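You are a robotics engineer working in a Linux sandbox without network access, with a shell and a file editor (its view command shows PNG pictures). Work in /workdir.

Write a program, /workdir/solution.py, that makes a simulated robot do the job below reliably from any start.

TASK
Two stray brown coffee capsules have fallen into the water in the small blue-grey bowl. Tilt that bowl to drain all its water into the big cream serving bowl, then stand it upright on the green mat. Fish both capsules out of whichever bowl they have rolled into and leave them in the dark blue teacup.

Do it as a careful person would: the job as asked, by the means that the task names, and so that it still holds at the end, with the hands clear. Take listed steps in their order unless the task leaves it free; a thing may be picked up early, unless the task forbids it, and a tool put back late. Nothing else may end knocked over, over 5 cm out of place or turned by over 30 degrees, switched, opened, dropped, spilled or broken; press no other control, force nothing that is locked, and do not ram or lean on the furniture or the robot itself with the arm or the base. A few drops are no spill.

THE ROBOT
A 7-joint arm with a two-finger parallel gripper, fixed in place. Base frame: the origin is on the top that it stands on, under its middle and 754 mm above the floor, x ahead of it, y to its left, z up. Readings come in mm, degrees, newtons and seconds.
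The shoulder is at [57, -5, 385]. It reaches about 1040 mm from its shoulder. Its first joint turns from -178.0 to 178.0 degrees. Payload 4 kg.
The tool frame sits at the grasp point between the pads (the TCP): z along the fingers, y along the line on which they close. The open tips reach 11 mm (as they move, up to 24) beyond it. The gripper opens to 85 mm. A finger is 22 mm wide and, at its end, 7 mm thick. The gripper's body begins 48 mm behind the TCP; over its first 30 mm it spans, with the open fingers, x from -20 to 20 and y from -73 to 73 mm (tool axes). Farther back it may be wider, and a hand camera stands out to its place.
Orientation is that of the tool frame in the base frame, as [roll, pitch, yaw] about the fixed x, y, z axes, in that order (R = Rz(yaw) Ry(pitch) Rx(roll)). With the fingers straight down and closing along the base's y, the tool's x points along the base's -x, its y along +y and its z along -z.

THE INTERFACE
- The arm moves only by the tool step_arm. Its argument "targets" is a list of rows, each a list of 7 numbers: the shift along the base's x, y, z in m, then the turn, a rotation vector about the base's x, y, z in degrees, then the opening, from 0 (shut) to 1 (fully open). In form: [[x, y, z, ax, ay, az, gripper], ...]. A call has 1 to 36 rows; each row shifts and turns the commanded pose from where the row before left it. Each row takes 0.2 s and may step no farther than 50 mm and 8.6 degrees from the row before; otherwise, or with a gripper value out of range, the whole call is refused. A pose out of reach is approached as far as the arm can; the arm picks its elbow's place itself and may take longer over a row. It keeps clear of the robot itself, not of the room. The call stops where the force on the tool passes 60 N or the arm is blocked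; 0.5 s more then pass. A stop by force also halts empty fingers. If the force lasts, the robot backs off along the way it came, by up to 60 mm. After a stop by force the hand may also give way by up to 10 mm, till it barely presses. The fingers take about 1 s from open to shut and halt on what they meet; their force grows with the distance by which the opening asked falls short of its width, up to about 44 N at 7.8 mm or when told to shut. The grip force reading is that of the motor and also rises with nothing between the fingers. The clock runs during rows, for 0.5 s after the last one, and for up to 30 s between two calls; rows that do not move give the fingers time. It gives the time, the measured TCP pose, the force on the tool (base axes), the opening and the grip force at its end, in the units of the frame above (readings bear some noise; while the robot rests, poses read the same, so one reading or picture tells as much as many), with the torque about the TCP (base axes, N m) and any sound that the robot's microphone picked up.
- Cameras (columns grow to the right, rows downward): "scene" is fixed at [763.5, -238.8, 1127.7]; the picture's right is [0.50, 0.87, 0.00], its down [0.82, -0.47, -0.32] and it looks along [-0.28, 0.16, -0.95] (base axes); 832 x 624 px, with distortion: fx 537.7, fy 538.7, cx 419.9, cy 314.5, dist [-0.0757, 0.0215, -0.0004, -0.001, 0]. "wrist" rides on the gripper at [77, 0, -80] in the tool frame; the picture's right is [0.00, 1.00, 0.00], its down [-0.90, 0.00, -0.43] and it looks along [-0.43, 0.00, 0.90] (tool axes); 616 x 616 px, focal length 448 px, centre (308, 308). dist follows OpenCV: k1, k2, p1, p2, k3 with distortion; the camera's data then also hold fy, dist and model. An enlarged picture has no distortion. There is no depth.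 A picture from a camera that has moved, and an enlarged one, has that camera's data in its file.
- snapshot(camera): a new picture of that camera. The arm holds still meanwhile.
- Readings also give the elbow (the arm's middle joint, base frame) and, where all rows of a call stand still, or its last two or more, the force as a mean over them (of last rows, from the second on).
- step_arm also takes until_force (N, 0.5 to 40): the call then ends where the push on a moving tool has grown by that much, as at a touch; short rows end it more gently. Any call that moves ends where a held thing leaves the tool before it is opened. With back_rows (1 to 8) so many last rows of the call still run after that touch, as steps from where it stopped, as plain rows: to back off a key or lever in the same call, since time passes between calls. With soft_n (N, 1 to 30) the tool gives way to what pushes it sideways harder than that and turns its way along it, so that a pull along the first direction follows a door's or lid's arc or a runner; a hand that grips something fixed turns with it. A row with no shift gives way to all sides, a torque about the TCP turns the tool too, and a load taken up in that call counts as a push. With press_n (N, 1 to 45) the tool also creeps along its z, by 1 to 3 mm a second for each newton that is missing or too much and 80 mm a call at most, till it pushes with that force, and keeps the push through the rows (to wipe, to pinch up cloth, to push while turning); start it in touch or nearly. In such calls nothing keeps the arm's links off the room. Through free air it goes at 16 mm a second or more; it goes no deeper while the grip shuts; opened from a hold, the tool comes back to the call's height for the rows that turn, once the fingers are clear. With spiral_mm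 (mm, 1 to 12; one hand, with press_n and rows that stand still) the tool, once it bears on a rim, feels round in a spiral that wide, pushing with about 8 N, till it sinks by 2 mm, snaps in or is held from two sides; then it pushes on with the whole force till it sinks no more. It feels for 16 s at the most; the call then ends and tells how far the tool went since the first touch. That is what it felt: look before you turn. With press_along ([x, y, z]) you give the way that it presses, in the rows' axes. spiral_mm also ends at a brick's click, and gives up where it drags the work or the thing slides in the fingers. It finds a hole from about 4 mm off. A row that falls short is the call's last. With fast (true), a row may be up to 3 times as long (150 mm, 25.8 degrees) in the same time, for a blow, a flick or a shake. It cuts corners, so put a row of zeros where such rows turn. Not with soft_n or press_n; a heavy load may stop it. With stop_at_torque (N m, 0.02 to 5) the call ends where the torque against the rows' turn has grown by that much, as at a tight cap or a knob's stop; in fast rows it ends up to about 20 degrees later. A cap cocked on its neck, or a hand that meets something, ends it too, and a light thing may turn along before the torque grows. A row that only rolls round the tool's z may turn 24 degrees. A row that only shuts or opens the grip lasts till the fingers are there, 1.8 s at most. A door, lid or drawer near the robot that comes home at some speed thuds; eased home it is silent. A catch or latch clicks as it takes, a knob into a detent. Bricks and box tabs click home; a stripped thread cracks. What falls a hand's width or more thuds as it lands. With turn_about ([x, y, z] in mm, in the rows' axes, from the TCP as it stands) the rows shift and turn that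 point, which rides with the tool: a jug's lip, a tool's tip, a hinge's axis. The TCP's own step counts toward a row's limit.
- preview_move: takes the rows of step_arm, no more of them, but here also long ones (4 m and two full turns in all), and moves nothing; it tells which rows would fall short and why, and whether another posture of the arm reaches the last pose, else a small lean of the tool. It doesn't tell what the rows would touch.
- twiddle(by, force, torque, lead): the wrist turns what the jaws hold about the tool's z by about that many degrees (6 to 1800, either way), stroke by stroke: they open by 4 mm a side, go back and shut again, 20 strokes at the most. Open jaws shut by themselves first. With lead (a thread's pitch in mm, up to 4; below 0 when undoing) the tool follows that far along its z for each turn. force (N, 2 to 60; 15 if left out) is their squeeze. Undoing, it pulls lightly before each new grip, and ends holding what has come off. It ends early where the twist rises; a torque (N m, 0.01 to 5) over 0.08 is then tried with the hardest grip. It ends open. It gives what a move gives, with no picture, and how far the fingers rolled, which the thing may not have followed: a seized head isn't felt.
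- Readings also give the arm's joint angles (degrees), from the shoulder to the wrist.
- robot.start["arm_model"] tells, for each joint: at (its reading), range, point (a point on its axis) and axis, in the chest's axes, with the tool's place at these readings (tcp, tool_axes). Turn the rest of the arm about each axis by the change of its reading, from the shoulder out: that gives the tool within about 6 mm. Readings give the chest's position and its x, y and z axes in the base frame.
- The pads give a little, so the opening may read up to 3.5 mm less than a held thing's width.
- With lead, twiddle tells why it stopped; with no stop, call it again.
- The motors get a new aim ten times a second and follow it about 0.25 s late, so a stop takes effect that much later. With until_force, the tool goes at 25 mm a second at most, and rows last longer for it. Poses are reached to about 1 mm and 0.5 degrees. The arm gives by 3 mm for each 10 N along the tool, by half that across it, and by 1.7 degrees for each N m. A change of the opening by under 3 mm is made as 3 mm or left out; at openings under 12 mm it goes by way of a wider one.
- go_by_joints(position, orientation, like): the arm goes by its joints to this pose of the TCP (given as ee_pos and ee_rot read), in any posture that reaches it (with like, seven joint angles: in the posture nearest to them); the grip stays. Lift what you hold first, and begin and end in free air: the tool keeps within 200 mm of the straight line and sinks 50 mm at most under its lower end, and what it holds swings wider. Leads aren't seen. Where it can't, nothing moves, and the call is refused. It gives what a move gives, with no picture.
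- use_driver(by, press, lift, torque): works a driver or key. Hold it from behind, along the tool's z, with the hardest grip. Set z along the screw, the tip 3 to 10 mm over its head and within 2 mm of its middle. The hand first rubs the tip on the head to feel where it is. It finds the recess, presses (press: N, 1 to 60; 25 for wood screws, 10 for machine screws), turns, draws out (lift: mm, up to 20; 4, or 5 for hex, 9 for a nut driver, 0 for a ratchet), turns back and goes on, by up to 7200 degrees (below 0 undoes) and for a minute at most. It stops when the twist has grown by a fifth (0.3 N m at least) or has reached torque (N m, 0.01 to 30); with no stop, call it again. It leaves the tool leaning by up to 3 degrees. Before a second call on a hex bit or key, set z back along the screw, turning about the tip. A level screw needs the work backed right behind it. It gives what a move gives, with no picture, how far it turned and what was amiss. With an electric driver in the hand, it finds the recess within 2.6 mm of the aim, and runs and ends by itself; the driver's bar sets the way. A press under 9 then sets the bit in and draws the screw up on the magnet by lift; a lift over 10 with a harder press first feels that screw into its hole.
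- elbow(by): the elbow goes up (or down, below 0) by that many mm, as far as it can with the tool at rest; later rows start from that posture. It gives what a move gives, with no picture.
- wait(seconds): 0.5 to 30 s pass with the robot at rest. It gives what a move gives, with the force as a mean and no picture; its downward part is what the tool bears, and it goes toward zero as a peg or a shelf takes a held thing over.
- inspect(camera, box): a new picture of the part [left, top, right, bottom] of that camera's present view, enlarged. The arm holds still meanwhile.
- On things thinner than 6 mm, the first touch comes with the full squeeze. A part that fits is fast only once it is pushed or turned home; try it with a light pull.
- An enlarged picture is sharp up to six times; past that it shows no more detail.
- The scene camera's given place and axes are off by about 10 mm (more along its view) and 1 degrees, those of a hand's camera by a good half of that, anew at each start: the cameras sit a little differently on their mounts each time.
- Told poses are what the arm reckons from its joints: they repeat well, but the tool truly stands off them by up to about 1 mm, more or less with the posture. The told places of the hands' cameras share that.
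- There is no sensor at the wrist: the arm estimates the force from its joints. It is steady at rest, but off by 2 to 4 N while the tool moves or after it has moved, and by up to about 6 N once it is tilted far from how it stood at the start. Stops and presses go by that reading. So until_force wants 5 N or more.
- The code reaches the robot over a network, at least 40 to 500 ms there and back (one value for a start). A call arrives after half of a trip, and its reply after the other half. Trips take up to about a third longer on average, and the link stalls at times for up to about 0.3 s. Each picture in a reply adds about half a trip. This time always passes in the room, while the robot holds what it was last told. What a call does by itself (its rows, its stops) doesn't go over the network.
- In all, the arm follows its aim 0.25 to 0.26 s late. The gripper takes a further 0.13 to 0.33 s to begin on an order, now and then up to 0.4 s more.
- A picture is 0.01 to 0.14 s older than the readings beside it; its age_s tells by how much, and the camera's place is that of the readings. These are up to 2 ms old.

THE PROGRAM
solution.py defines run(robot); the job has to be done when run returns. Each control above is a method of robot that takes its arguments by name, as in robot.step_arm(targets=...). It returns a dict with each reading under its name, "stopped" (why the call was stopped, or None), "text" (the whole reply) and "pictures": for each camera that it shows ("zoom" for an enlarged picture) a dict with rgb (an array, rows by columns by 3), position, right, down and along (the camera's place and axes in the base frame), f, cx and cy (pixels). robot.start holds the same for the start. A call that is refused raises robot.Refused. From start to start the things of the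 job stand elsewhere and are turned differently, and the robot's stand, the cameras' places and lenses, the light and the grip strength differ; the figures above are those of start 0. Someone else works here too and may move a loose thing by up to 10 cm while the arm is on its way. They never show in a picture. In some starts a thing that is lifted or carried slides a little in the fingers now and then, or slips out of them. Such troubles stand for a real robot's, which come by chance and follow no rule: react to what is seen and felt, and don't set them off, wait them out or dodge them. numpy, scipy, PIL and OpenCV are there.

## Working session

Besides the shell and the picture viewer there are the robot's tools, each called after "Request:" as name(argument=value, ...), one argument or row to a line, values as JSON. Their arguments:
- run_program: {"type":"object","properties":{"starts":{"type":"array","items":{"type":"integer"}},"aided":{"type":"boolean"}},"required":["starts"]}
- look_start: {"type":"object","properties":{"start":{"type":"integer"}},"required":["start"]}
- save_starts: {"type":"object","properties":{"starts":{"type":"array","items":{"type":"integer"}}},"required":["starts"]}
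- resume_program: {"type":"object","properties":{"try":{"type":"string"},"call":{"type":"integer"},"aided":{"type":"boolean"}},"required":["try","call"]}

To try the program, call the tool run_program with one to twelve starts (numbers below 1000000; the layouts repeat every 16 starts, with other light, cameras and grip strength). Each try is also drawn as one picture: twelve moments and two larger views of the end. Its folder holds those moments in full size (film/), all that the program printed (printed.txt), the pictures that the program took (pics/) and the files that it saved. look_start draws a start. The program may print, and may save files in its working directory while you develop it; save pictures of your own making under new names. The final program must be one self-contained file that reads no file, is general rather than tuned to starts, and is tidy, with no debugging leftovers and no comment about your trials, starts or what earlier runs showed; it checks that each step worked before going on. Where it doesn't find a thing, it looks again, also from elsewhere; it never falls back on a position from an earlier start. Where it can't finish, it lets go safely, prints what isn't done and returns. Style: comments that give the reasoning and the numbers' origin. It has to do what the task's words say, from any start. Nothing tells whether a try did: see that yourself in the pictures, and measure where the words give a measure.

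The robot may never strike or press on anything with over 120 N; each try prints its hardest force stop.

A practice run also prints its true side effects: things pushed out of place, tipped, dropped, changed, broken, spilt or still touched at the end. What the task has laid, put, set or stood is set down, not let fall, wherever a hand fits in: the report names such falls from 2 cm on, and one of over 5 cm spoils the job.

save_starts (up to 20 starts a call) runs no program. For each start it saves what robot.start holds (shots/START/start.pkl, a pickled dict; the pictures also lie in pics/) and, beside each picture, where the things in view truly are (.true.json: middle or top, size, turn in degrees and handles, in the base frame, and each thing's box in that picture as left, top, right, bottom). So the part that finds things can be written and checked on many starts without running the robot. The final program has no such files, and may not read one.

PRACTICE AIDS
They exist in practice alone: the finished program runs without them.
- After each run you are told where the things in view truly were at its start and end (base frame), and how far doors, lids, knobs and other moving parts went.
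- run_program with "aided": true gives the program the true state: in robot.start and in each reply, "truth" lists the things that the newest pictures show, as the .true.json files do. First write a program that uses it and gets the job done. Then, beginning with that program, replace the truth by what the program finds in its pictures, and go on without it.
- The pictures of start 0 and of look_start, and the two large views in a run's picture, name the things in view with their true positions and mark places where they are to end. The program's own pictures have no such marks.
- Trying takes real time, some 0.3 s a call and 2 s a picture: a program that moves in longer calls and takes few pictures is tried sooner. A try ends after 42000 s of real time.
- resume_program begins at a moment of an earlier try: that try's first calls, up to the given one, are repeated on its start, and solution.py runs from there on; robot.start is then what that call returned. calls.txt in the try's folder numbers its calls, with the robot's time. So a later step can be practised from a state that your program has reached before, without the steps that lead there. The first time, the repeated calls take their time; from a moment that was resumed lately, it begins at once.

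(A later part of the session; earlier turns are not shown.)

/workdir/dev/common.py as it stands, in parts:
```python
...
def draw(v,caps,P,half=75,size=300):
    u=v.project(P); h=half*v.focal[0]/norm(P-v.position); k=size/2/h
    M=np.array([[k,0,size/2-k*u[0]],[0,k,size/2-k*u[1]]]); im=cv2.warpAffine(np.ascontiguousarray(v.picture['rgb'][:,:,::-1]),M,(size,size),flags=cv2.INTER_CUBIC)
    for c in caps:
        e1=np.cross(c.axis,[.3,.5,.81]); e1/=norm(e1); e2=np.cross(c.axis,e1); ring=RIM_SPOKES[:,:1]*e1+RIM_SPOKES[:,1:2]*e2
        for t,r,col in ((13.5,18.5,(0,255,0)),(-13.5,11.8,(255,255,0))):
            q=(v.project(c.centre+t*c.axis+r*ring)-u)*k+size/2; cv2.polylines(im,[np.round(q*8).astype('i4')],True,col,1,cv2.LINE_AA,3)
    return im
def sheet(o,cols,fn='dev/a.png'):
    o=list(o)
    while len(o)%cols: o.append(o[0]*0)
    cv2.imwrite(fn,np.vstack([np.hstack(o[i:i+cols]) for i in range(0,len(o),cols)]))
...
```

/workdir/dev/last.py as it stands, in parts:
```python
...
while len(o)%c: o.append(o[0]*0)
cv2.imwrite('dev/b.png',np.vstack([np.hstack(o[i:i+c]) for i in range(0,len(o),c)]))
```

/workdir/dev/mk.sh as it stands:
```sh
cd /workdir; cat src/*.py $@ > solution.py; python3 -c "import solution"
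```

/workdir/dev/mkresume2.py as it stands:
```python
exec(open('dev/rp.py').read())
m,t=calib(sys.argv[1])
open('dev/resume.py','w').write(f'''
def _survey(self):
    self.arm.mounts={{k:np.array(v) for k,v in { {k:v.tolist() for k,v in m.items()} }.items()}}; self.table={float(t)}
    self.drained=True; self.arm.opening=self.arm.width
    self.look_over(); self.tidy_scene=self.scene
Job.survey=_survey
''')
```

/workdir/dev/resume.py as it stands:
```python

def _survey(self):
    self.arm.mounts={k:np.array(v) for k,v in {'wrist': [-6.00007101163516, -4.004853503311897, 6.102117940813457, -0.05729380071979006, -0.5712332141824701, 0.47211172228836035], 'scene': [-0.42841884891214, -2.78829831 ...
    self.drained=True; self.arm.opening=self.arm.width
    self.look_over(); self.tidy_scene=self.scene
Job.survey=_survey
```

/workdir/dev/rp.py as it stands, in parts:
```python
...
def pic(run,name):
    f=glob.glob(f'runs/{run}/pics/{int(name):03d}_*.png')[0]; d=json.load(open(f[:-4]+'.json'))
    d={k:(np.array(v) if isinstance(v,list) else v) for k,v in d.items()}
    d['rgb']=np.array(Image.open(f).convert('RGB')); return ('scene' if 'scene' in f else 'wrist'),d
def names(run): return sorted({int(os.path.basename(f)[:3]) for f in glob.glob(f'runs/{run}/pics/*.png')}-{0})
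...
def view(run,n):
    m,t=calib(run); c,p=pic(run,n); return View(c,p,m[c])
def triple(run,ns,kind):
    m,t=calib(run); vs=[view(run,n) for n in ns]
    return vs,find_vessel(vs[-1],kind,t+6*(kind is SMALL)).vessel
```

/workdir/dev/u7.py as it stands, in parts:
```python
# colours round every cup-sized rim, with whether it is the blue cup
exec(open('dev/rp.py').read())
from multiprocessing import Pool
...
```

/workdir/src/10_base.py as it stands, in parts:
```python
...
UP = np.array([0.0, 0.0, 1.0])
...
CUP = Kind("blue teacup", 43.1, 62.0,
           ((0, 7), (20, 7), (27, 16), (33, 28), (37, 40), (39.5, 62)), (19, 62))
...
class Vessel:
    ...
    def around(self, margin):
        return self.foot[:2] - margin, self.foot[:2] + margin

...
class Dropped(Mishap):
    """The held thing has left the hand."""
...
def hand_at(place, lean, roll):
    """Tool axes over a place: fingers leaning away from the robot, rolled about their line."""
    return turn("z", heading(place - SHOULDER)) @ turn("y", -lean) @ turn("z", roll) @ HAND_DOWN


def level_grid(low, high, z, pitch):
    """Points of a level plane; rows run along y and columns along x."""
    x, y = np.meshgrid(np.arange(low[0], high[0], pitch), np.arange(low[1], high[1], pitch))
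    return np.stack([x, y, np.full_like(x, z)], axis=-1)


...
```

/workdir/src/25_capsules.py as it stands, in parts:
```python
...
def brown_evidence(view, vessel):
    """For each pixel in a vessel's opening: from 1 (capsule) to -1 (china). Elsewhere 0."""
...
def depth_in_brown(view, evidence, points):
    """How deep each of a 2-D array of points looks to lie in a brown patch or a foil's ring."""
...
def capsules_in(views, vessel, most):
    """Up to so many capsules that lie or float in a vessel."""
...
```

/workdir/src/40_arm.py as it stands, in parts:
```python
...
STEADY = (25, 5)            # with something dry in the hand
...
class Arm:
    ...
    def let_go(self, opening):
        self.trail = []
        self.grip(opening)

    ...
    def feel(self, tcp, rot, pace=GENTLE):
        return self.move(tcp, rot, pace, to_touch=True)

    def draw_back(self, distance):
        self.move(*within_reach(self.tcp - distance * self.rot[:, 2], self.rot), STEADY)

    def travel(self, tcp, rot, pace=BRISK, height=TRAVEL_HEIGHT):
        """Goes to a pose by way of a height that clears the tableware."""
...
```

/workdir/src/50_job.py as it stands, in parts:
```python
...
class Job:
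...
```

View /workdir/dev/a.png

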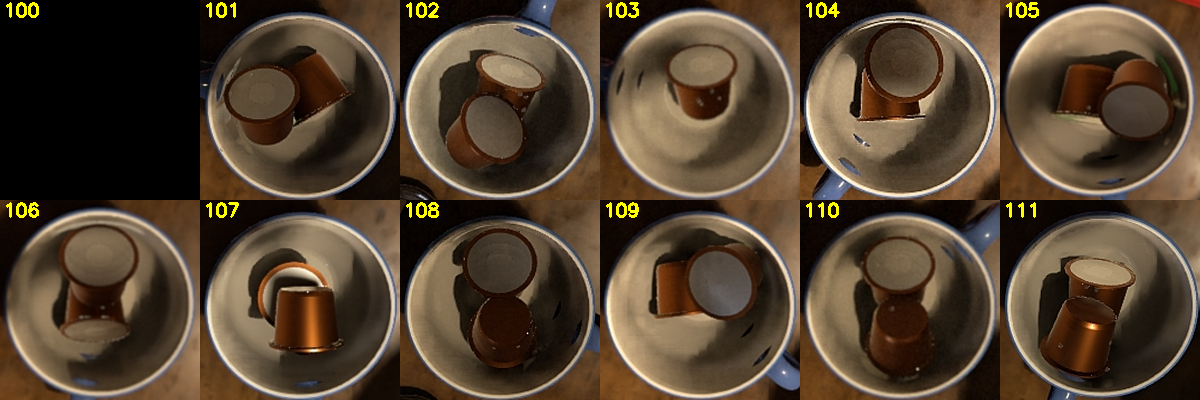

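```bash
cd /workdir && python3 dev/mkresume2.py 021_start107; cat >> dev/resume.py <<'EOF'
_put=Job.put_in_cup
def _lay(self,held):
    Job.put_in_cup=_put
    arm=self.arm; p=np.array([480.,20.,self.table+45]); rot=hand_at(p,0,30)
    arm.travel(p+60*UP,rot,STEADY); arm.feel(p,rot); arm.let_go(60); arm.draw_back(100)
    raise Dropped("test: laid on the table")
Job.put_in_cup=_lay
EOF
sh dev/mk.sh dev/hook.py dev/resume.py
```

```text
(no output)
```

Request:
resume_program(
  try="021_start107",
  call=65,
  aided=true,
)

```text
start 107: the program ran to its end; ended at 309 s after 117 calls; force stops 0; side effects: none; picture: runs/024_start107/film.png
truly, at the start (base frame, mm): washing-up bowl middle [420.0, -21.0, 30.0], turned -1.0 degrees; serving bowl middle [690.0, -16.0, 49.0], turned -1.0 degrees; table mat top [290.0, 231.0, 5.0], turned -1.0 degrees; coffee capsule middle [440.0, -22.0, 31.0], turned -24.0 degrees; teacup middle [777.0, 182.0, 30.0], turned -160.0 degrees; coffee capsule middle [400.0, -21.0, 31.0], turned -20.0 degrees; clip jar clasp middle [338.0, 408.0, 63.0], turned to 0.0 degrees (shut 0.0, open 140.0); water jug middle [509.0, 462.0, 104.0], turned -11.0 degrees; wine glass middle [203.0, 403.0, 78.0], turned -1.0 degrees; teacup middle [496.0, 307.0, 30.0], turned -31.0 degrees; clip jar lid middle [339.0, 456.0, 65.0], turned to -0.0 degrees (shut 0.0, open 215.0); blueberry middle [482.0, 193.0, 9.0], turned 79.0 degrees
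truly, at the end (base frame, mm): washing-up bowl middle [290.0, 232.0, 36.0], turned -85.0 degrees; serving bowl middle [690.0, -16.0, 49.0], turned -1.0 degrees; table mat top [290.0, 231.0, 5.0], turned -1.0 degrees; coffee capsule middle [785.0, 192.0, 22.0], turned 60.0 degrees; teacup middle [777.0, 182.0, 30.0], turned -160.0 degrees; coffee capsule middle [780.0, 168.0, 37.0], turned -15.0 degrees
truly, parts that move: clip jar clasp turns from 0 (shut) to 140 (open) degrees: 0 at the start, 0 to 0 on the way, 0 at the end; clip jar lid turns from 0 (shut) to 215 (open) degrees: -0 at the start, -0 to -0 on the way, -0 at the end
While putting both capsules into the teacup: test: laid on the table.
```

```bash
cd /workdir && grep -v " wait " runs/024_start107/log.txt | sed 's/washing[^ ]* //; s/serving[^ ]* //; s/ q\[[^]]*\]//' | cut -c1-170 | awk '$1>=50 && $1<=58 || $1>=86 && $1<=106'; sh dev/mk.sh; cp solution.py dev/solution_v3.py
```

```text
50 put_in_cup<move_capsule cpu0.0 step 10 t198 [750.4 176.  209.9] [180  -4  14] F[ 0.1 -0.9 -2.1] ask26 w30.5 f20.5  
51 put_in_cup<move_capsule cpu0.0 PIC#12 wrist coffee [755,177,197]/66 teacup[777,182,30]/0 coffee [485,20,15]/78
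52 put_in_cup<move_capsule cpu0.5 step 4 t201 [784.6 184.4 127.5] [180  -8  14] F[-0.3  1.2 -2.7] ask26 w30.5 f20.7  
53 put_in_cup<move_capsule cpu0.0 step 7 t204 [785.2 184.1  48.7] [180  -8  14] F[ 1.4  0.  -0.8] ask26 w30.5 f21.1  
54 put_in_cup<move_capsule cpu0.0 step 1 t206 [785.  184.3  49.9] [180  -8  14] F[ 1.3  0.1 -1.5] ask36 w36.0 f0.0  
55 put_in_cup<move_capsule cpu0.0 step 1 t207 [784.8 183.6  61.4] [180  -8  14] F[ 1.3 -0.3 -1.8] ask36 w36.0 f0.0  
56 put_in_cup<move_capsule cpu0.0 step 1 t208 [784.8 183.7  61.3] [180  -8  14] F[ 1.2 -0.3 -1.7] ask42 w42.0 f0.2  
57 put_in_cup<move_capsule cpu0.0 step 5 t209 [784.4 184.3 121. ] [180  -8  14] F[-2.   0.3 -2.6] ask42 w42.0 f0.1  
58 look_into<move_capsule cpu0.0 step 2 t211 [784.6 183.7 180.6] [180  -8  14] F[-0.1  0.4 -2. ] ask85 w84.8 f0.1  
86 overviews<look_over cpu0.2 step 18 t254 [339.9 -39.6 293.9] [-180    0   -8] F[-1.4  0.5 -3.5] ask85 w84.8 f0.1  
87 overviews<look_over cpu0.0 step 8 t257 [ 401.5 -328.8  385.5] [180   0 -44] F[-1.6  0.4 -0.3] ask85 w84.8 f0.0  
88 overviews<look_over cpu0.0 go_b  t259 [ 401.8 -330.1  385.3] [180   0 -44] F[-0.8  1.1 -2.6] ask-1 w84.8 f0.0  
89 overviews<look_over cpu0.0 PIC#22 scene coffee [793,187,24]/60 teacup[777,182,30]/0 coffee [485,20,15]/78
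90 reach_for<take_capsule cpu1.9 step 11 t264 [484.   23.2 179.8] [-180    0    3] F[ 0.1  1.2 -2.4] ask62 w62.0 f0.0  
91 reach_for<take_capsule cpu0.0 step 2 t266 [484.1  22.7 126.1] [-180    0    3] F[-0.8  0.2 -2.4] ask62 w62.0 f0.1  
92 reach_for<take_capsule cpu0.0 step 5 t268 [484.1  23.1  71. ] [-180    0    3] F[-0.4 -0.4 -1.1] ask62 w62.0 f0.0  
93 reach_for<take_capsule cpu0.0 step 4 t271 [484.4  23.2  26.3] [-180    0    3] F[ 1.4 -1.  -2.7] ask62 w62.0 f0.0  
94 take_capsule<pick_up_stray cpu0.0 step 1 t273 [484.3  23.1  26.6] [-180    0    3] F[ 0.6 -1.2  0. ] ask26 w38.0 f36.0  
95 take_capsule<pick_up_stray cpu0.0 step 4 t274 [483.9  22.7 116.2] [-180    0    3] F[ 0.4 -0.4 -5.4] ask26 w38.0 f35.8  
96 put_in_cup<move_capsule cpu0.0 step 3 t275 [484.   23.2 179.9] [-180    0    3] F[-0.2 -1.3 -1. ] ask26 w38.0 f35.5  
97 put_in_cup<move_capsule cpu0.0 step 13 t279 [749.7 175.8 208.1] [-180   -4   14] F[-1.4  0.6  0.1] ask26 w38.0 f36.1  
98 put_in_cup<move_capsule cpu0.0 PIC#23 wrist coffee [793,187,24]/60 teacup[777,182,30]/0 coffee [751,175,196]/80
99 put_in_cup<move_capsule cpu0.5 step 4 t281 [785.  184.2 126.2] [-180  -16   14] F[-0.3 -0.4 -1.5] ask26 w38.0 f35.8  
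100 put_in_cup<move_capsule cpu0.0 step 6 t284 [785.5 184.5  66.3] [-180  -16   14] F[-0.2 -0.9  2.2] ask26 w38.0 f35.5  
101 put_in_cup<move_capsule cpu0.0 step 1 t285 [784.8 184.2  63.3] [-180  -16   14] F[ 0.1 -0.2 -1.5] ask43 w42.8 f0.1  
102 put_in_cup<move_capsule cpu0.0 step 1 t286 [784.5 184.   75.8] [-180  -16   14] F[-0.8  0.  -2.3] ask43 w42.8 f0.1  
103 put_in_cup<move_capsule cpu0.0 step 1 t287 [784.4 184.   74.9] [-180  -16   14] F[-0.7  0.1 -2.3] ask43 w42.8 f0.0  
104 put_in_cup<move_capsule cpu0.0 step 6 t288 [784.6 183.9 135.7] [-180  -16   14] F[-0.7  0.8 -2.6] ask43 w42.8 f0.1  
105 look_into<move_capsule cpu0.0 step 2 t290 [784.7 183.9 179. ] [-180  -16   14] F[-1.4 -0.9 -1.2] ask85 w84.8 f0.0  
106 look_into<move_capsule cpu0.0 step 11 t293 [767.1 198.8 201.5] [172  -2  84] F[ 0.6 -0.3 -2.5] ask85 w84.8 f0.0  
```

Request:
run_program(
  starts=[112,113,114,115,116,117],
)

```text
start 112: the program ran to its end; ended at 249 s after 141 calls; force stops 0; side effects: none; picture: runs/025_start112/film.png
truly, at the start (base frame, mm): washing-up bowl middle [447.0, -84.0, 30.0], turned -6.0 degrees; serving bowl middle [853.0, -130.0, 49.0], turned -2.0 degrees; table mat top [339.0, 179.0, 5.0], turned -6.0 degrees; coffee capsule middle [467.0, -86.0, 31.0], turned -29.0 degrees; teacup middle [820.0, 91.0, 30.0], turned 107.0 degrees; coffee capsule middle [427.0, -82.0, 31.0], turned -25.0 degrees; wine glass middle [267.0, 358.0, 78.0], turned -6.0 degrees; clip jar clasp middle [402.0, 351.0, 63.0], turned to 0.0 degrees (shut 0.0, open 140.0); clip jar lid middle [407.0, 399.0, 65.0], turned to -0.0 degrees (shut 0.0, open 215.0); wine glass middle [286.0, 451.0, 78.0], turned -6.0 degrees; water jug middle [577.0, 391.0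, 104.0], turned -16.0 degrees; clip jar middle [407.0, 399.0, 28.0], turned 84.0 degrees
truly, at the end (base frame, mm): washing-up bowl middle [342.0, 179.0, 36.0], turned -96.0 degrees; serving bowl middle [853.0, -130.0, 49.0], turned -2.0 degrees; table mat top [339.0, 179.0, 5.0], turned -6.0 degrees; coffee capsule middle [843.0, 81.0, 45.0], turned -111.0 degrees; teacup middle [820.0, 91.0, 30.0], turned 107.0 degrees; coffee capsule middle [824.0, 75.0, 22.0], turned 121.0 degrees
truly, parts that move: clip jar clasp turns from 0 (shut) to 140 (open) degrees: 0 at the start, 0 to 0 on the way, 0 at the end; clip jar lid turns from 0 (shut) to 215 (open) degrees: -0 at the start, -0 to -0 on the way, -0 at the end

start 113: the program ran to its end; ended at 284 s after 148 calls; force stops 0; side effects: none; picture: runs/025_start113/film.png
truly, at the start (base frame, mm): washing-up bowl middle [434.0, -60.0, 22.0], turned -5.0 degrees; serving bowl middle [713.0, -116.0, 42.0], turned -180.0 degrees; table mat top [320.0, 200.0, -2.0], turned -5.0 degrees; coffee capsule middle [454.0, -62.0, 27.0], turned -30.0 degrees; teacup middle [771.0, 123.0, 23.0], turned -55.0 degrees; coffee capsule middle [413.0, -58.0, 27.0], turned -26.0 degrees
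truly, at the end (base frame, mm): washing-up bowl middle [321.0, 201.0, 28.0], turned -92.0 degrees; serving bowl middle [713.0, -116.0, 42.0], turned -180.0 degrees; table mat top [320.0, 200.0, -2.0], turned -5.0 degrees; coffee capsule middle [778.0, 126.0, 36.0], turned -166.0 degrees; teacup middle [771.0, 123.0, 23.0], turned -55.0 degrees; coffee capsule middle [761.0, 135.0, 14.0], turned -106.0 degrees
truly, parts that move: clip jar clasp turns from 0 (shut) to 140 (open) degrees: 0 at the start, 0 to 0 on the way, 0 at the end; clip jar lid turns from 0 (shut) to 215 (open) degrees: -0 at the start, -0 to -0 on the way, -0 at the end

start 114: the program ran to its end; ended at 320 s after 152 calls; force stops 0; side effects: none; picture: runs/025_start114/film.png
truly, at the start (base frame, mm): washing-up bowl middle [462.0, -27.0, 23.0], turned -3.0 degrees; serving bowl middle [912.0, -68.0, 42.0], turned -107.0 degrees; table mat top [342.0, 230.0, -2.0], turned -3.0 degrees; coffee capsule middle [481.0, -29.0, 28.0], turned -27.0 degrees; teacup middle [784.0, 174.0, 23.0], turned -71.0 degrees; coffee capsule middle [441.0, -26.0, 28.0], turned -18.0 degrees
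truly, at the end (base frame, mm): washing-up bowl middle [347.0, 229.0, 29.0], turned -92.0 degrees; serving bowl middle [912.0, -68.0, 42.0], turned -107.0 degrees; table mat top [342.0, 230.0, -2.0], turned -3.0 degrees; coffee capsule middle [777.0, 187.0, 15.0], turned 115.0 degrees; teacup middle [784.0, 174.0, 23.0], turned -71.0 degrees; coffee capsule middle [793.0, 175.0, 35.0], turned 147.0 degrees
truly, parts that move: clip jar clasp turns from 0 (shut) to 140 (open) degrees: 0 at the start, 0 to 0 on the way, 0 at the end; clip jar lid turns from 0 (shut) to 215 (open) degrees: -0 at the start, -0 to -0 on the way, -0 at the end

start 115: the program ran to its end; ended at 275 s after 141 calls; force stops 0; side effects: none; picture: runs/025_start115/film.png
truly, at the start (base frame, mm): washing-up bowl middle [401.0, -7.0, 28.0], turned -3.0 degrees; serving bowl middle [718.0, -32.0, 48.0], turned 87.0 degrees; table mat top [278.0, 249.0, 4.0], turned -3.0 degrees; coffee capsule middle [421.0, -8.0, 34.0], turned -17.0 degrees; teacup middle [761.0, 181.0, 29.0], turned -174.0 degrees; coffee capsule middle [381.0, -6.0, 34.0], turned -18.0 degrees; water jug middle [504.0, 474.0, 103.0], turned -13.0 degrees; teacup middle [487.0, 320.0, 29.0], turned -33.0 degrees; clip jar clasp middle [331.0, 425.0, 61.0], turned to 0.0 degrees (shut 0.0, open 140.0); milk jug middle [628.0, 353.0, 48.0], turned -23.0 degrees; blueberry middle [469.0, 206.0, 8.0], turned 77.0 degrees; redcurrant middle [493.0, 205.0, 7.0], turned 37.0 degrees; blueberry middle [480.0, 185.0, 8.0], turned -123.0 degrees; redcurrant middle [456.0, 186.0, 7.0], turned 117.0 degrees; blueberry middle [504.0, 184.0, 8.0], turned -3.0 degrees; berry dish middle [480.0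, 185.0, 8.0], turned -3.0 degrees
truly, at the end (base frame, mm): washing-up bowl middle [282.0, 251.0, 34.0], turned -81.0 degrees; serving bowl middle [718.0, -32.0, 48.0], turned 87.0 degrees; table mat top [278.0, 249.0, 4.0], turned -3.0 degrees; coffee capsule middle [792.0, 183.0, 43.0], turned -77.0 degrees; teacup middle [762.0, 181.0, 29.0], turned -175.0 degrees; coffee capsule middle [772.0, 187.0, 20.0], turned -70.0 degrees
truly, parts that move: clip jar clasp turns from 0 (shut) to 140 (open) degrees: 0 at the start, 0 to 0 on the way, 0 at the end; clip jar lid turns from 0 (shut) to 215 (open) degrees: -0 at the start, -0 to -0 on the way, -0 at the end

start 116: the program ran to its end; ended at 456 s after 219 calls; force stops 0; side effects: none; picture: runs/025_start116/film.png
truly, at the start (base frame, mm): washing-up bowl middle [480.0, 39.0, 23.0], turned 7.0 degrees; serving bowl middle [876.0, 72.0, 43.0], turned 8.0 degrees; table mat top [317.0, 272.0, -1.0], turned 7.0 degrees; coffee capsule middle [500.0, 41.0, 30.0], turned 8.0 degrees; teacup middle [760.0, 252.0, 24.0], turned 6.0 degrees; coffee capsule middle [459.0, 36.0, 30.0], turned -15.0 degrees
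truly, at the end (base frame, mm): washing-up bowl middle [314.0, 280.0, 29.0], turned -84.0 degrees; serving bowl middle [876.0, 72.0, 43.0], turned 8.0 degrees; table mat top [317.0, 272.0, -1.0], turned 7.0 degrees; coffee capsule middle [748.0, 250.0, 40.0], turned -113.0 degrees; teacup middle [760.0, 252.0, 24.0], turned 6.0 degrees; coffee capsule middle [748.0, 250.0, 13.0], turned 145.0 degrees
truly, parts that move: clip jar clasp turns from 0 (shut) to 140 (open) degrees: 0 at the start, 0 to 0 on the way, 0 at the end; clip jar lid turns from 0 (shut) to 215 (open) degrees: -0 at the start, -0 to -0 on the way, -0 at the end; lighter trigger slides from 0 (shut) to 9 (open) mm: -0 at the start, -0 to -0 on the way, -0 at the end
While draining the small bowl: the small bowl slid down in the fingers.
While putting both capsules into the teacup: the capsule was not seen in the teacup.

start 117: the program ran to its end; ended at 284 s after 157 calls; force stops 0; side effects: spilled 44 ml or g; something was spilt; picture: runs/025_start117/film.png
truly, at the start (base frame, mm): washing-up bowl middle [469.0, -7.0, 23.0], turned 0.0 degrees; serving bowl middle [739.0, 3.0, 43.0], turned 0.0 degrees; table mat top [333.0, 242.0, -1.0], turned 0.0 degrees; coffee capsule middle [489.0, -8.0, 27.0], turned -23.0 degrees; teacup middle [801.0, 209.0, 24.0], turned 92.0 degrees; coffee capsule middle [449.0, -8.0, 27.0], turned -18.0 degrees; wine glass middle [243.0, 412.0, 72.0], turned 0.0 degrees; clip jar clasp middle [378.0, 420.0, 56.0], turned to 0.0 degrees (shut 0.0, open 140.0); wine glass middle [253.0, 507.0, 72.0], turned 0.0 degrees; clip jar lid middle [378.0, 468.0, 58.0], turned to -0.0 degrees (shut 0.0, open 215.0); clip jar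 middle [378.0, 468.0, 22.0], turned 90.0 degrees; water jug middle [548.0, 478.0, 98.0], turned -10.0 degrees; table mat middle [333.0, 242.0, -4.0], turned 0.0 degrees; candle snuffer middle [165.0, 293.0, 14.0], turned 88.0 degrees; teacup middle [538.0, 323.0, 24.0], turned -30.0 degrees
truly, at the end (base frame, mm): washing-up bowl middle [334.0, 241.0, 29.0], turned -88.0 degrees; serving bowl middle [739.0, 3.0, 43.0], turned 0.0 degrees; table mat top [333.0, 242.0, -1.0], turned 0.0 degrees; coffee capsule middle [805.0, 202.0, 18.0], turned 120.0 degrees; teacup middle [801.0, 210.0, 24.0], turned 92.0 degrees; coffee capsule middle [799.0, 181.0, 36.0], turned -145.0 degrees
truly, parts that move: clip jar clasp turns from 0 (shut) to 140 (open) degrees: 0 at the start, 0 to 0 on the way, 0 at the end; clip jar lid turns from 0 (shut) to 215 (open) degrees: -0 at the start, -0 to -0 on the way, -0 at the end
While draining the small bowl: the small bowl slid down in the fingers.
```

View /workdir/runs/025_start117/film.png

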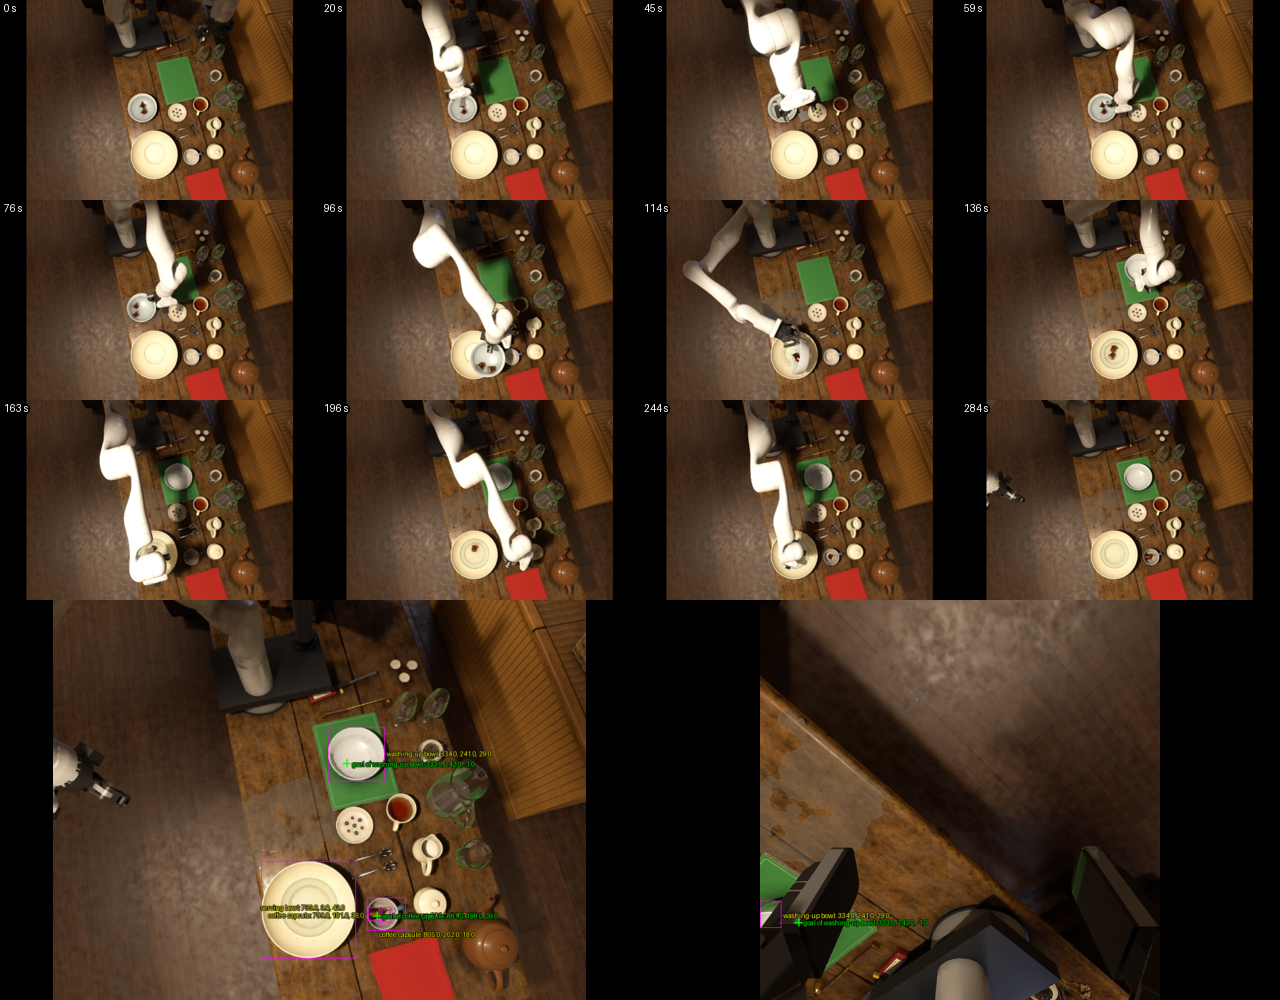

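```bash
cd /workdir; cmp solution.py dev/solution_v3.py; for r in 116 117; do sed -n 28,80p runs/025_start$r/calls.txt | tr '\n' ';'; echo; ls runs/025_start$r/pics/*.png | sed 's/.*\///; s/.png//' | tr '\n' ' ' | cut -c1-420; echo; ls runs/025_start$r/film; done
```

```text
28 55.0 s snapshot;29 61.3 s step_arm;30 62.6 s step_arm;31 63.0 s snapshot;32 67.8 s step_arm;33 69.7 s step_arm;34 71.7 s step_arm;35 73.0 s step_arm;36 76.0 s step_arm;37 76.3 s snapshot;38 76.9 s snapshot;39 79.9 s step_arm;40 83.2 s step_arm;41 85.0 s step_arm;42 87.0 s step_arm;43 88.3 s step_arm;44 89.5 s step_arm;45 90.7 s step_arm;46 91.2 s snapshot;47 95.1 s step_arm;48 96.8 s step_arm;49 99.0 s step_arm;50 101.9 s step_arm;51 102.3 s snapshot;52 102.9 s snapshot;53 111.4 s step_arm;54 111.8 s snapshot;55 112.4 s snapshot;56 115.5 s step_arm;57 120.0 s step_arm;58 123.6 s step_arm;59 126.8 s step_arm;60 130.8 s step_arm;61 134.1 s step_arm;62 137.8 s step_arm;63 141.2 s wait;64 143.6 s step_arm;65 145.8 s step_arm;66 148.6 s step_arm;67 149.0 s snapshot;68 149.6 s snapshot;69 155.5 s step_arm;70 159.5 s step_arm;71 160.0 s snapshot;72 160.7 s snapshot;73 164.1 s step_arm;74 167.1 s step_arm;75 169.1 s step_arm;76 170.8 s step_arm;77 172.1 s step_arm;78 176.5 s step_arm;79 177.8 s go_by_joints;80 178.2 s snapshot;
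000_scene 000_wrist 003_scene 007_wrist 011_wrist 015_wrist 019_wrist 022_wrist 026_wrist 030_wrist 033_wrist 036_scene 040_wrist 048_scene 049_wrist 059_wrist 066_scene 067_wrist 070_scene 071_wrist 087_scene 088_wrist 092_scene 093_wrist 102_scene 105_wrist 109_wrist 112_wrist 123_wrist 135_wrist 138_wrist 141_wrist 145_wrist 148_wrist 151_wrist 155_wrist 158_wrist 161_wrist 172_wrist 183_wrist 186_wrist 189_wrist 

00_0s.png
01_21s.png
02_46s.png
03_76s.png
04_102s.png
05_120s.png
06_149s.png
07_178s.png
08_228s.png
09_325s.png
10_400s.png
11_456s.png
28 48.3 s snapshot;29 53.6 s step_arm;30 54.9 s step_arm;31 55.1 s snapshot;32 58.8 s step_arm;33 60.5 s step_arm;34 62.4 s step_arm;35 65.1 s step_arm;36 65.3 s snapshot;37 65.7 s snapshot;38 68.3 s step_arm;39 71.2 s step_arm;40 72.7 s step_arm;41 74.3 s step_arm;42 75.3 s step_arm;43 76.3 s step_arm;44 77.6 s step_arm;45 77.8 s snapshot;46 78.9 s step_arm;47 79.0 s snapshot;48 82.7 s step_arm;49 84.2 s step_arm;50 86.2 s step_arm;51 89.2 s step_arm;52 89.3 s snapshot;53 89.7 s snapshot;54 95.7 s step_arm;55 95.8 s snapshot;56 96.2 s snapshot;57 99.1 s step_arm;58 101.7 s step_arm;59 104.5 s step_arm;60 108.1 s step_arm;61 111.2 s step_arm;62 114.4 s step_arm;63 117.9 s step_arm;64 121.1 s wait;65 123.2 s step_arm;66 125.1 s step_arm;67 127.0 s step_arm;68 127.2 s snapshot;69 127.5 s snapshot;70 132.0 s step_arm;71 135.7 s step_arm;72 135.9 s snapshot;73 136.2 s snapshot;74 139.4 s step_arm;75 142.2 s step_arm;76 143.7 s step_arm;77 145.3 s step_arm;78 146.2 s step_arm;79 150.9 s step_arm;80 153.5 s go_by_joints;
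000_scene 000_wrist 003_scene 007_wrist 011_wrist 014_wrist 018_wrist 022_wrist 025_wrist 029_wrist 033_wrist 035_scene 039_wrist 046_scene 047_wrist 057_wrist 059_wrist 066_scene 067_wrist 070_scene 071_wrist 087_scene 088_wrist 092_scene 093_wrist 103_scene 106_wrist 110_wrist 113_wrist 118_wrist 120_wrist 127_wrist 139_wrist 142_wrist 146_wrist 149_wrist 152_wrist 156_wrist 159_wrist 161_wrist 168_wrist 179_wrist 

00_0s.png
01_20s.png
02_45s.png
03_59s.png
04_76s.png
05_96s.png
06_114s.png
07_136s.png
08_163s.png
09_196s.png
10_244s.png
11_284s.png
```

```bash
cd /workdir && python3 - <<'EOF'
exec(open('dev/rp.py').read())
o=[]
for run,ids,P in (('025_start117',(39,46,47,57,66,67),(469,-7)),('025_start116',(40,48,49,59,66,67),(480,39))):
    for n in ids:
        v=view(run,n)
        im=draw(v,[],np.array([*P,110.]),190,460) if v.camera=='scene' else cv2.resize(v.picture['rgb'][:,:,::-1],(460,460),interpolation=cv2.INTER_AREA)
        im=np.ascontiguousarray(im); cv2.putText(im,f'{run[-3:]}/{n}',(5,20),0,.6,(0,255,255),2); o.append(im)
sheet(o[:6],3); sheet(o[6:],3,'dev/b.png')
EOF
```

```text
(no output)
```

View /workdir/dev/a.png

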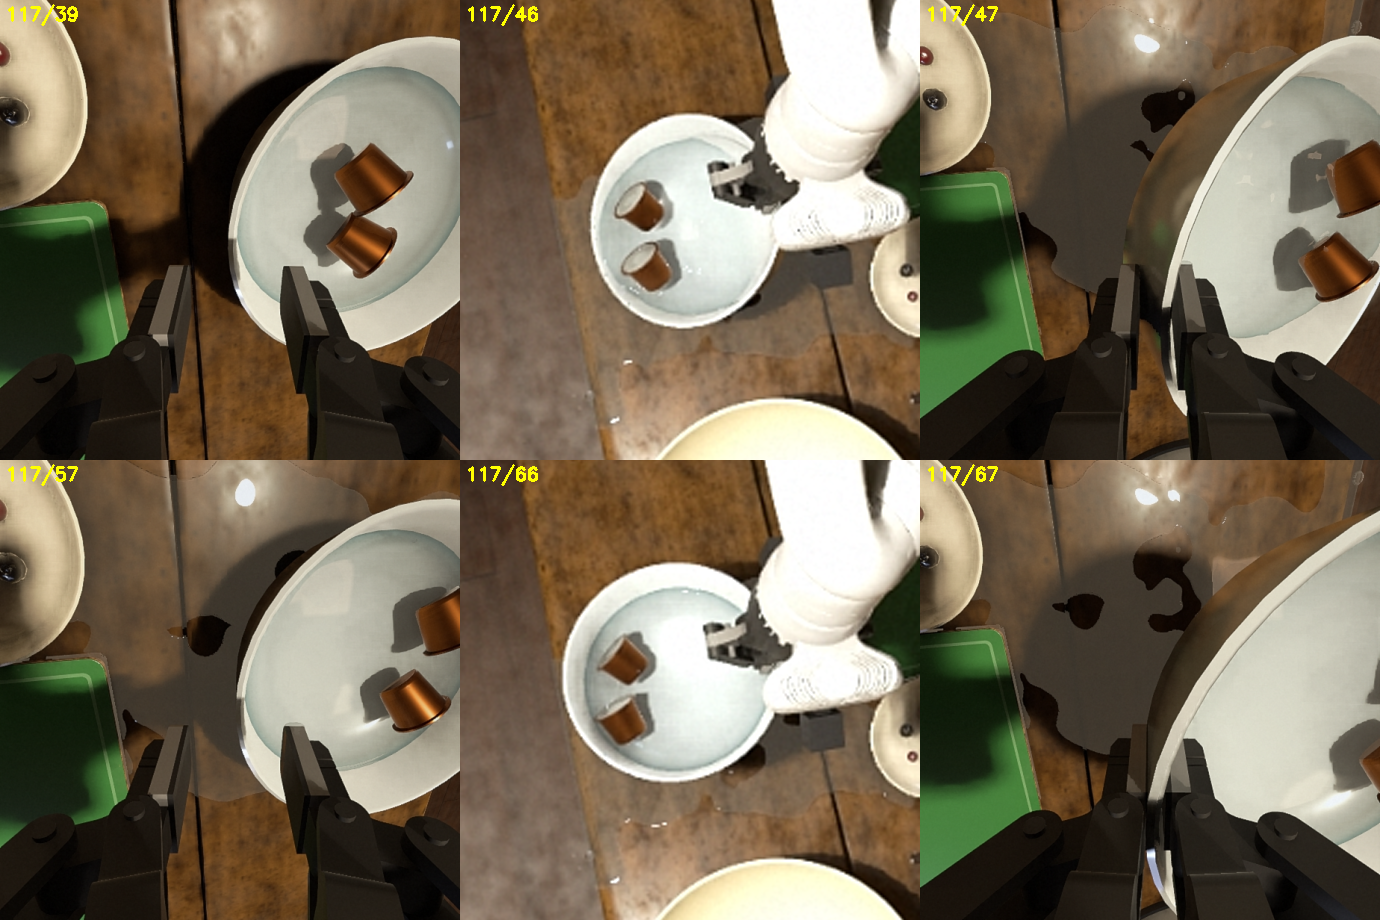

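View /workdir/dev/b.png

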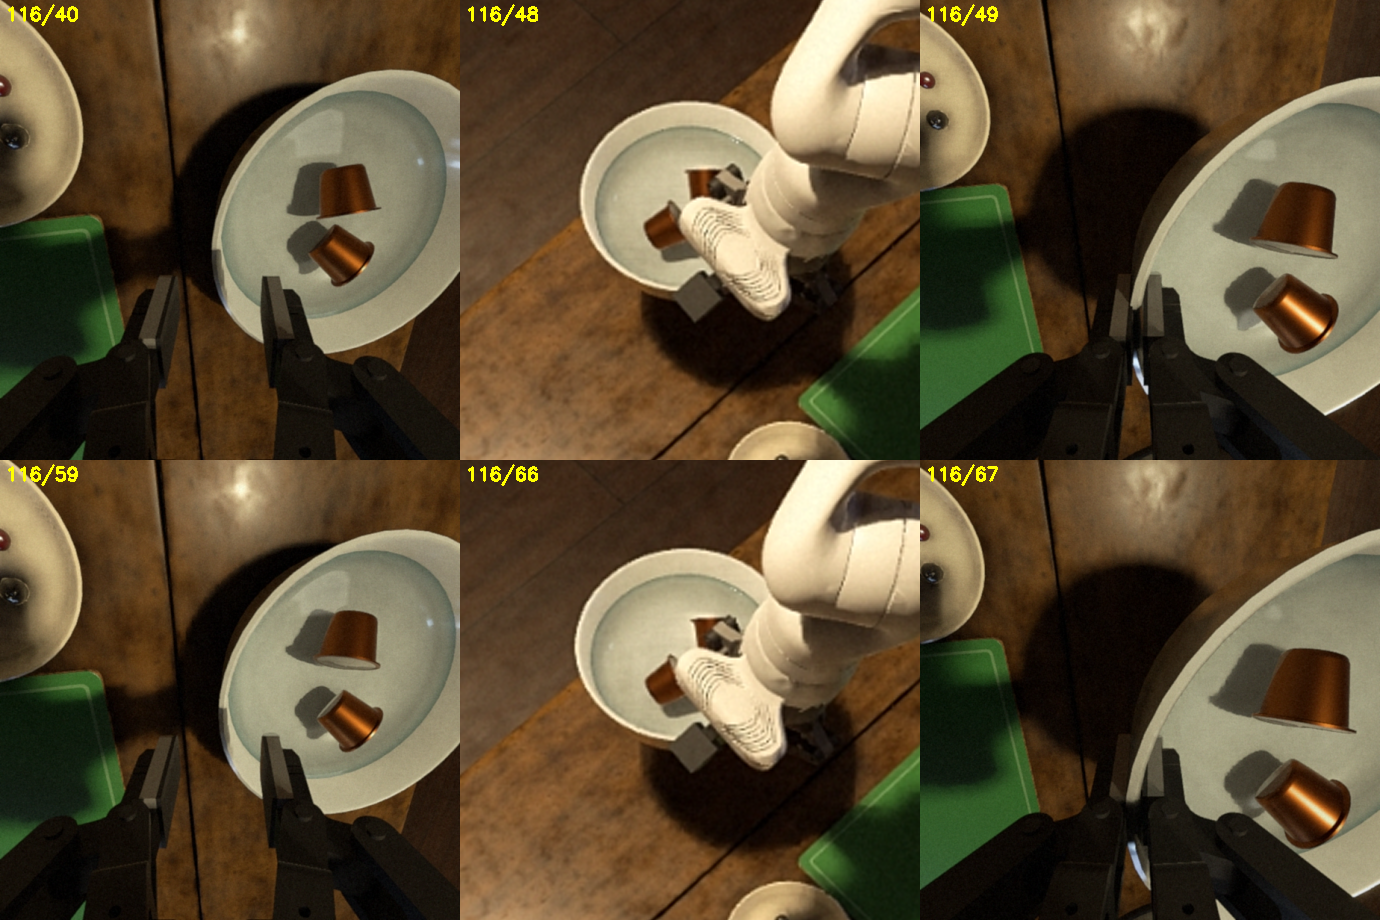

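```bash
cd /workdir && cat > dev/u10.py <<'EOF'
exec(open('dev/rp.py').read())
run='025_start116'
print(names(run)[-32:])
o=[]
for ids in ((135,138,141),(183,186,189),[n for n in names(run) if pic(run,n)[0]=='wrist'][-4:]):
    try: vs,cup=triple(run,ids,CUP)
    except Exception as e: print(ids,e); continue
    grid = level_grid(*cup.around(60), cup.foot[2] + 28, 1.0)
    A=[int(np.sum(depth_in_brown(v, brown_evidence(v, cup), grid) > 0.5)) for v in vs]
    C=capsules_in(vs,cup,1); print(ids,A,np.mean(A),[(c.centre-cup.foot,c.axis) for c in C])
    o+=[draw(v,C,cup.foot+40*UP,50,220) for v in vs[:3]]
sheet(o,6)
EOF
python3 dev/u10.py
```

```text
[138, 141, 145, 148, 151, 155, 158, 161, 172, 183, 186, 189, 194, 197, 200, 203, 207, 210, 213, 216, 219, 222, 226, 229, 232, 235, 239, 242, 245, 248, 251, 256]
(135, 138, 141) [1044, 1206, 0] 750.0 [(array([-1.6, -2.1, 20.7]), array([0.1, 0.1, 1. ]))]
(183, 186, 189) [38, 1673, 1663] 1124.6666666666667 [(array([ 0.5, -2.2, 49.6]), array([0. , 0.1, 1. ]))]
[242, 245, 248, 251] [1677, 1580, 231, 1828] 1329.0 [(array([-1.2, -0.3, 47.3]), array([-0., -0.,  1.]))]
```

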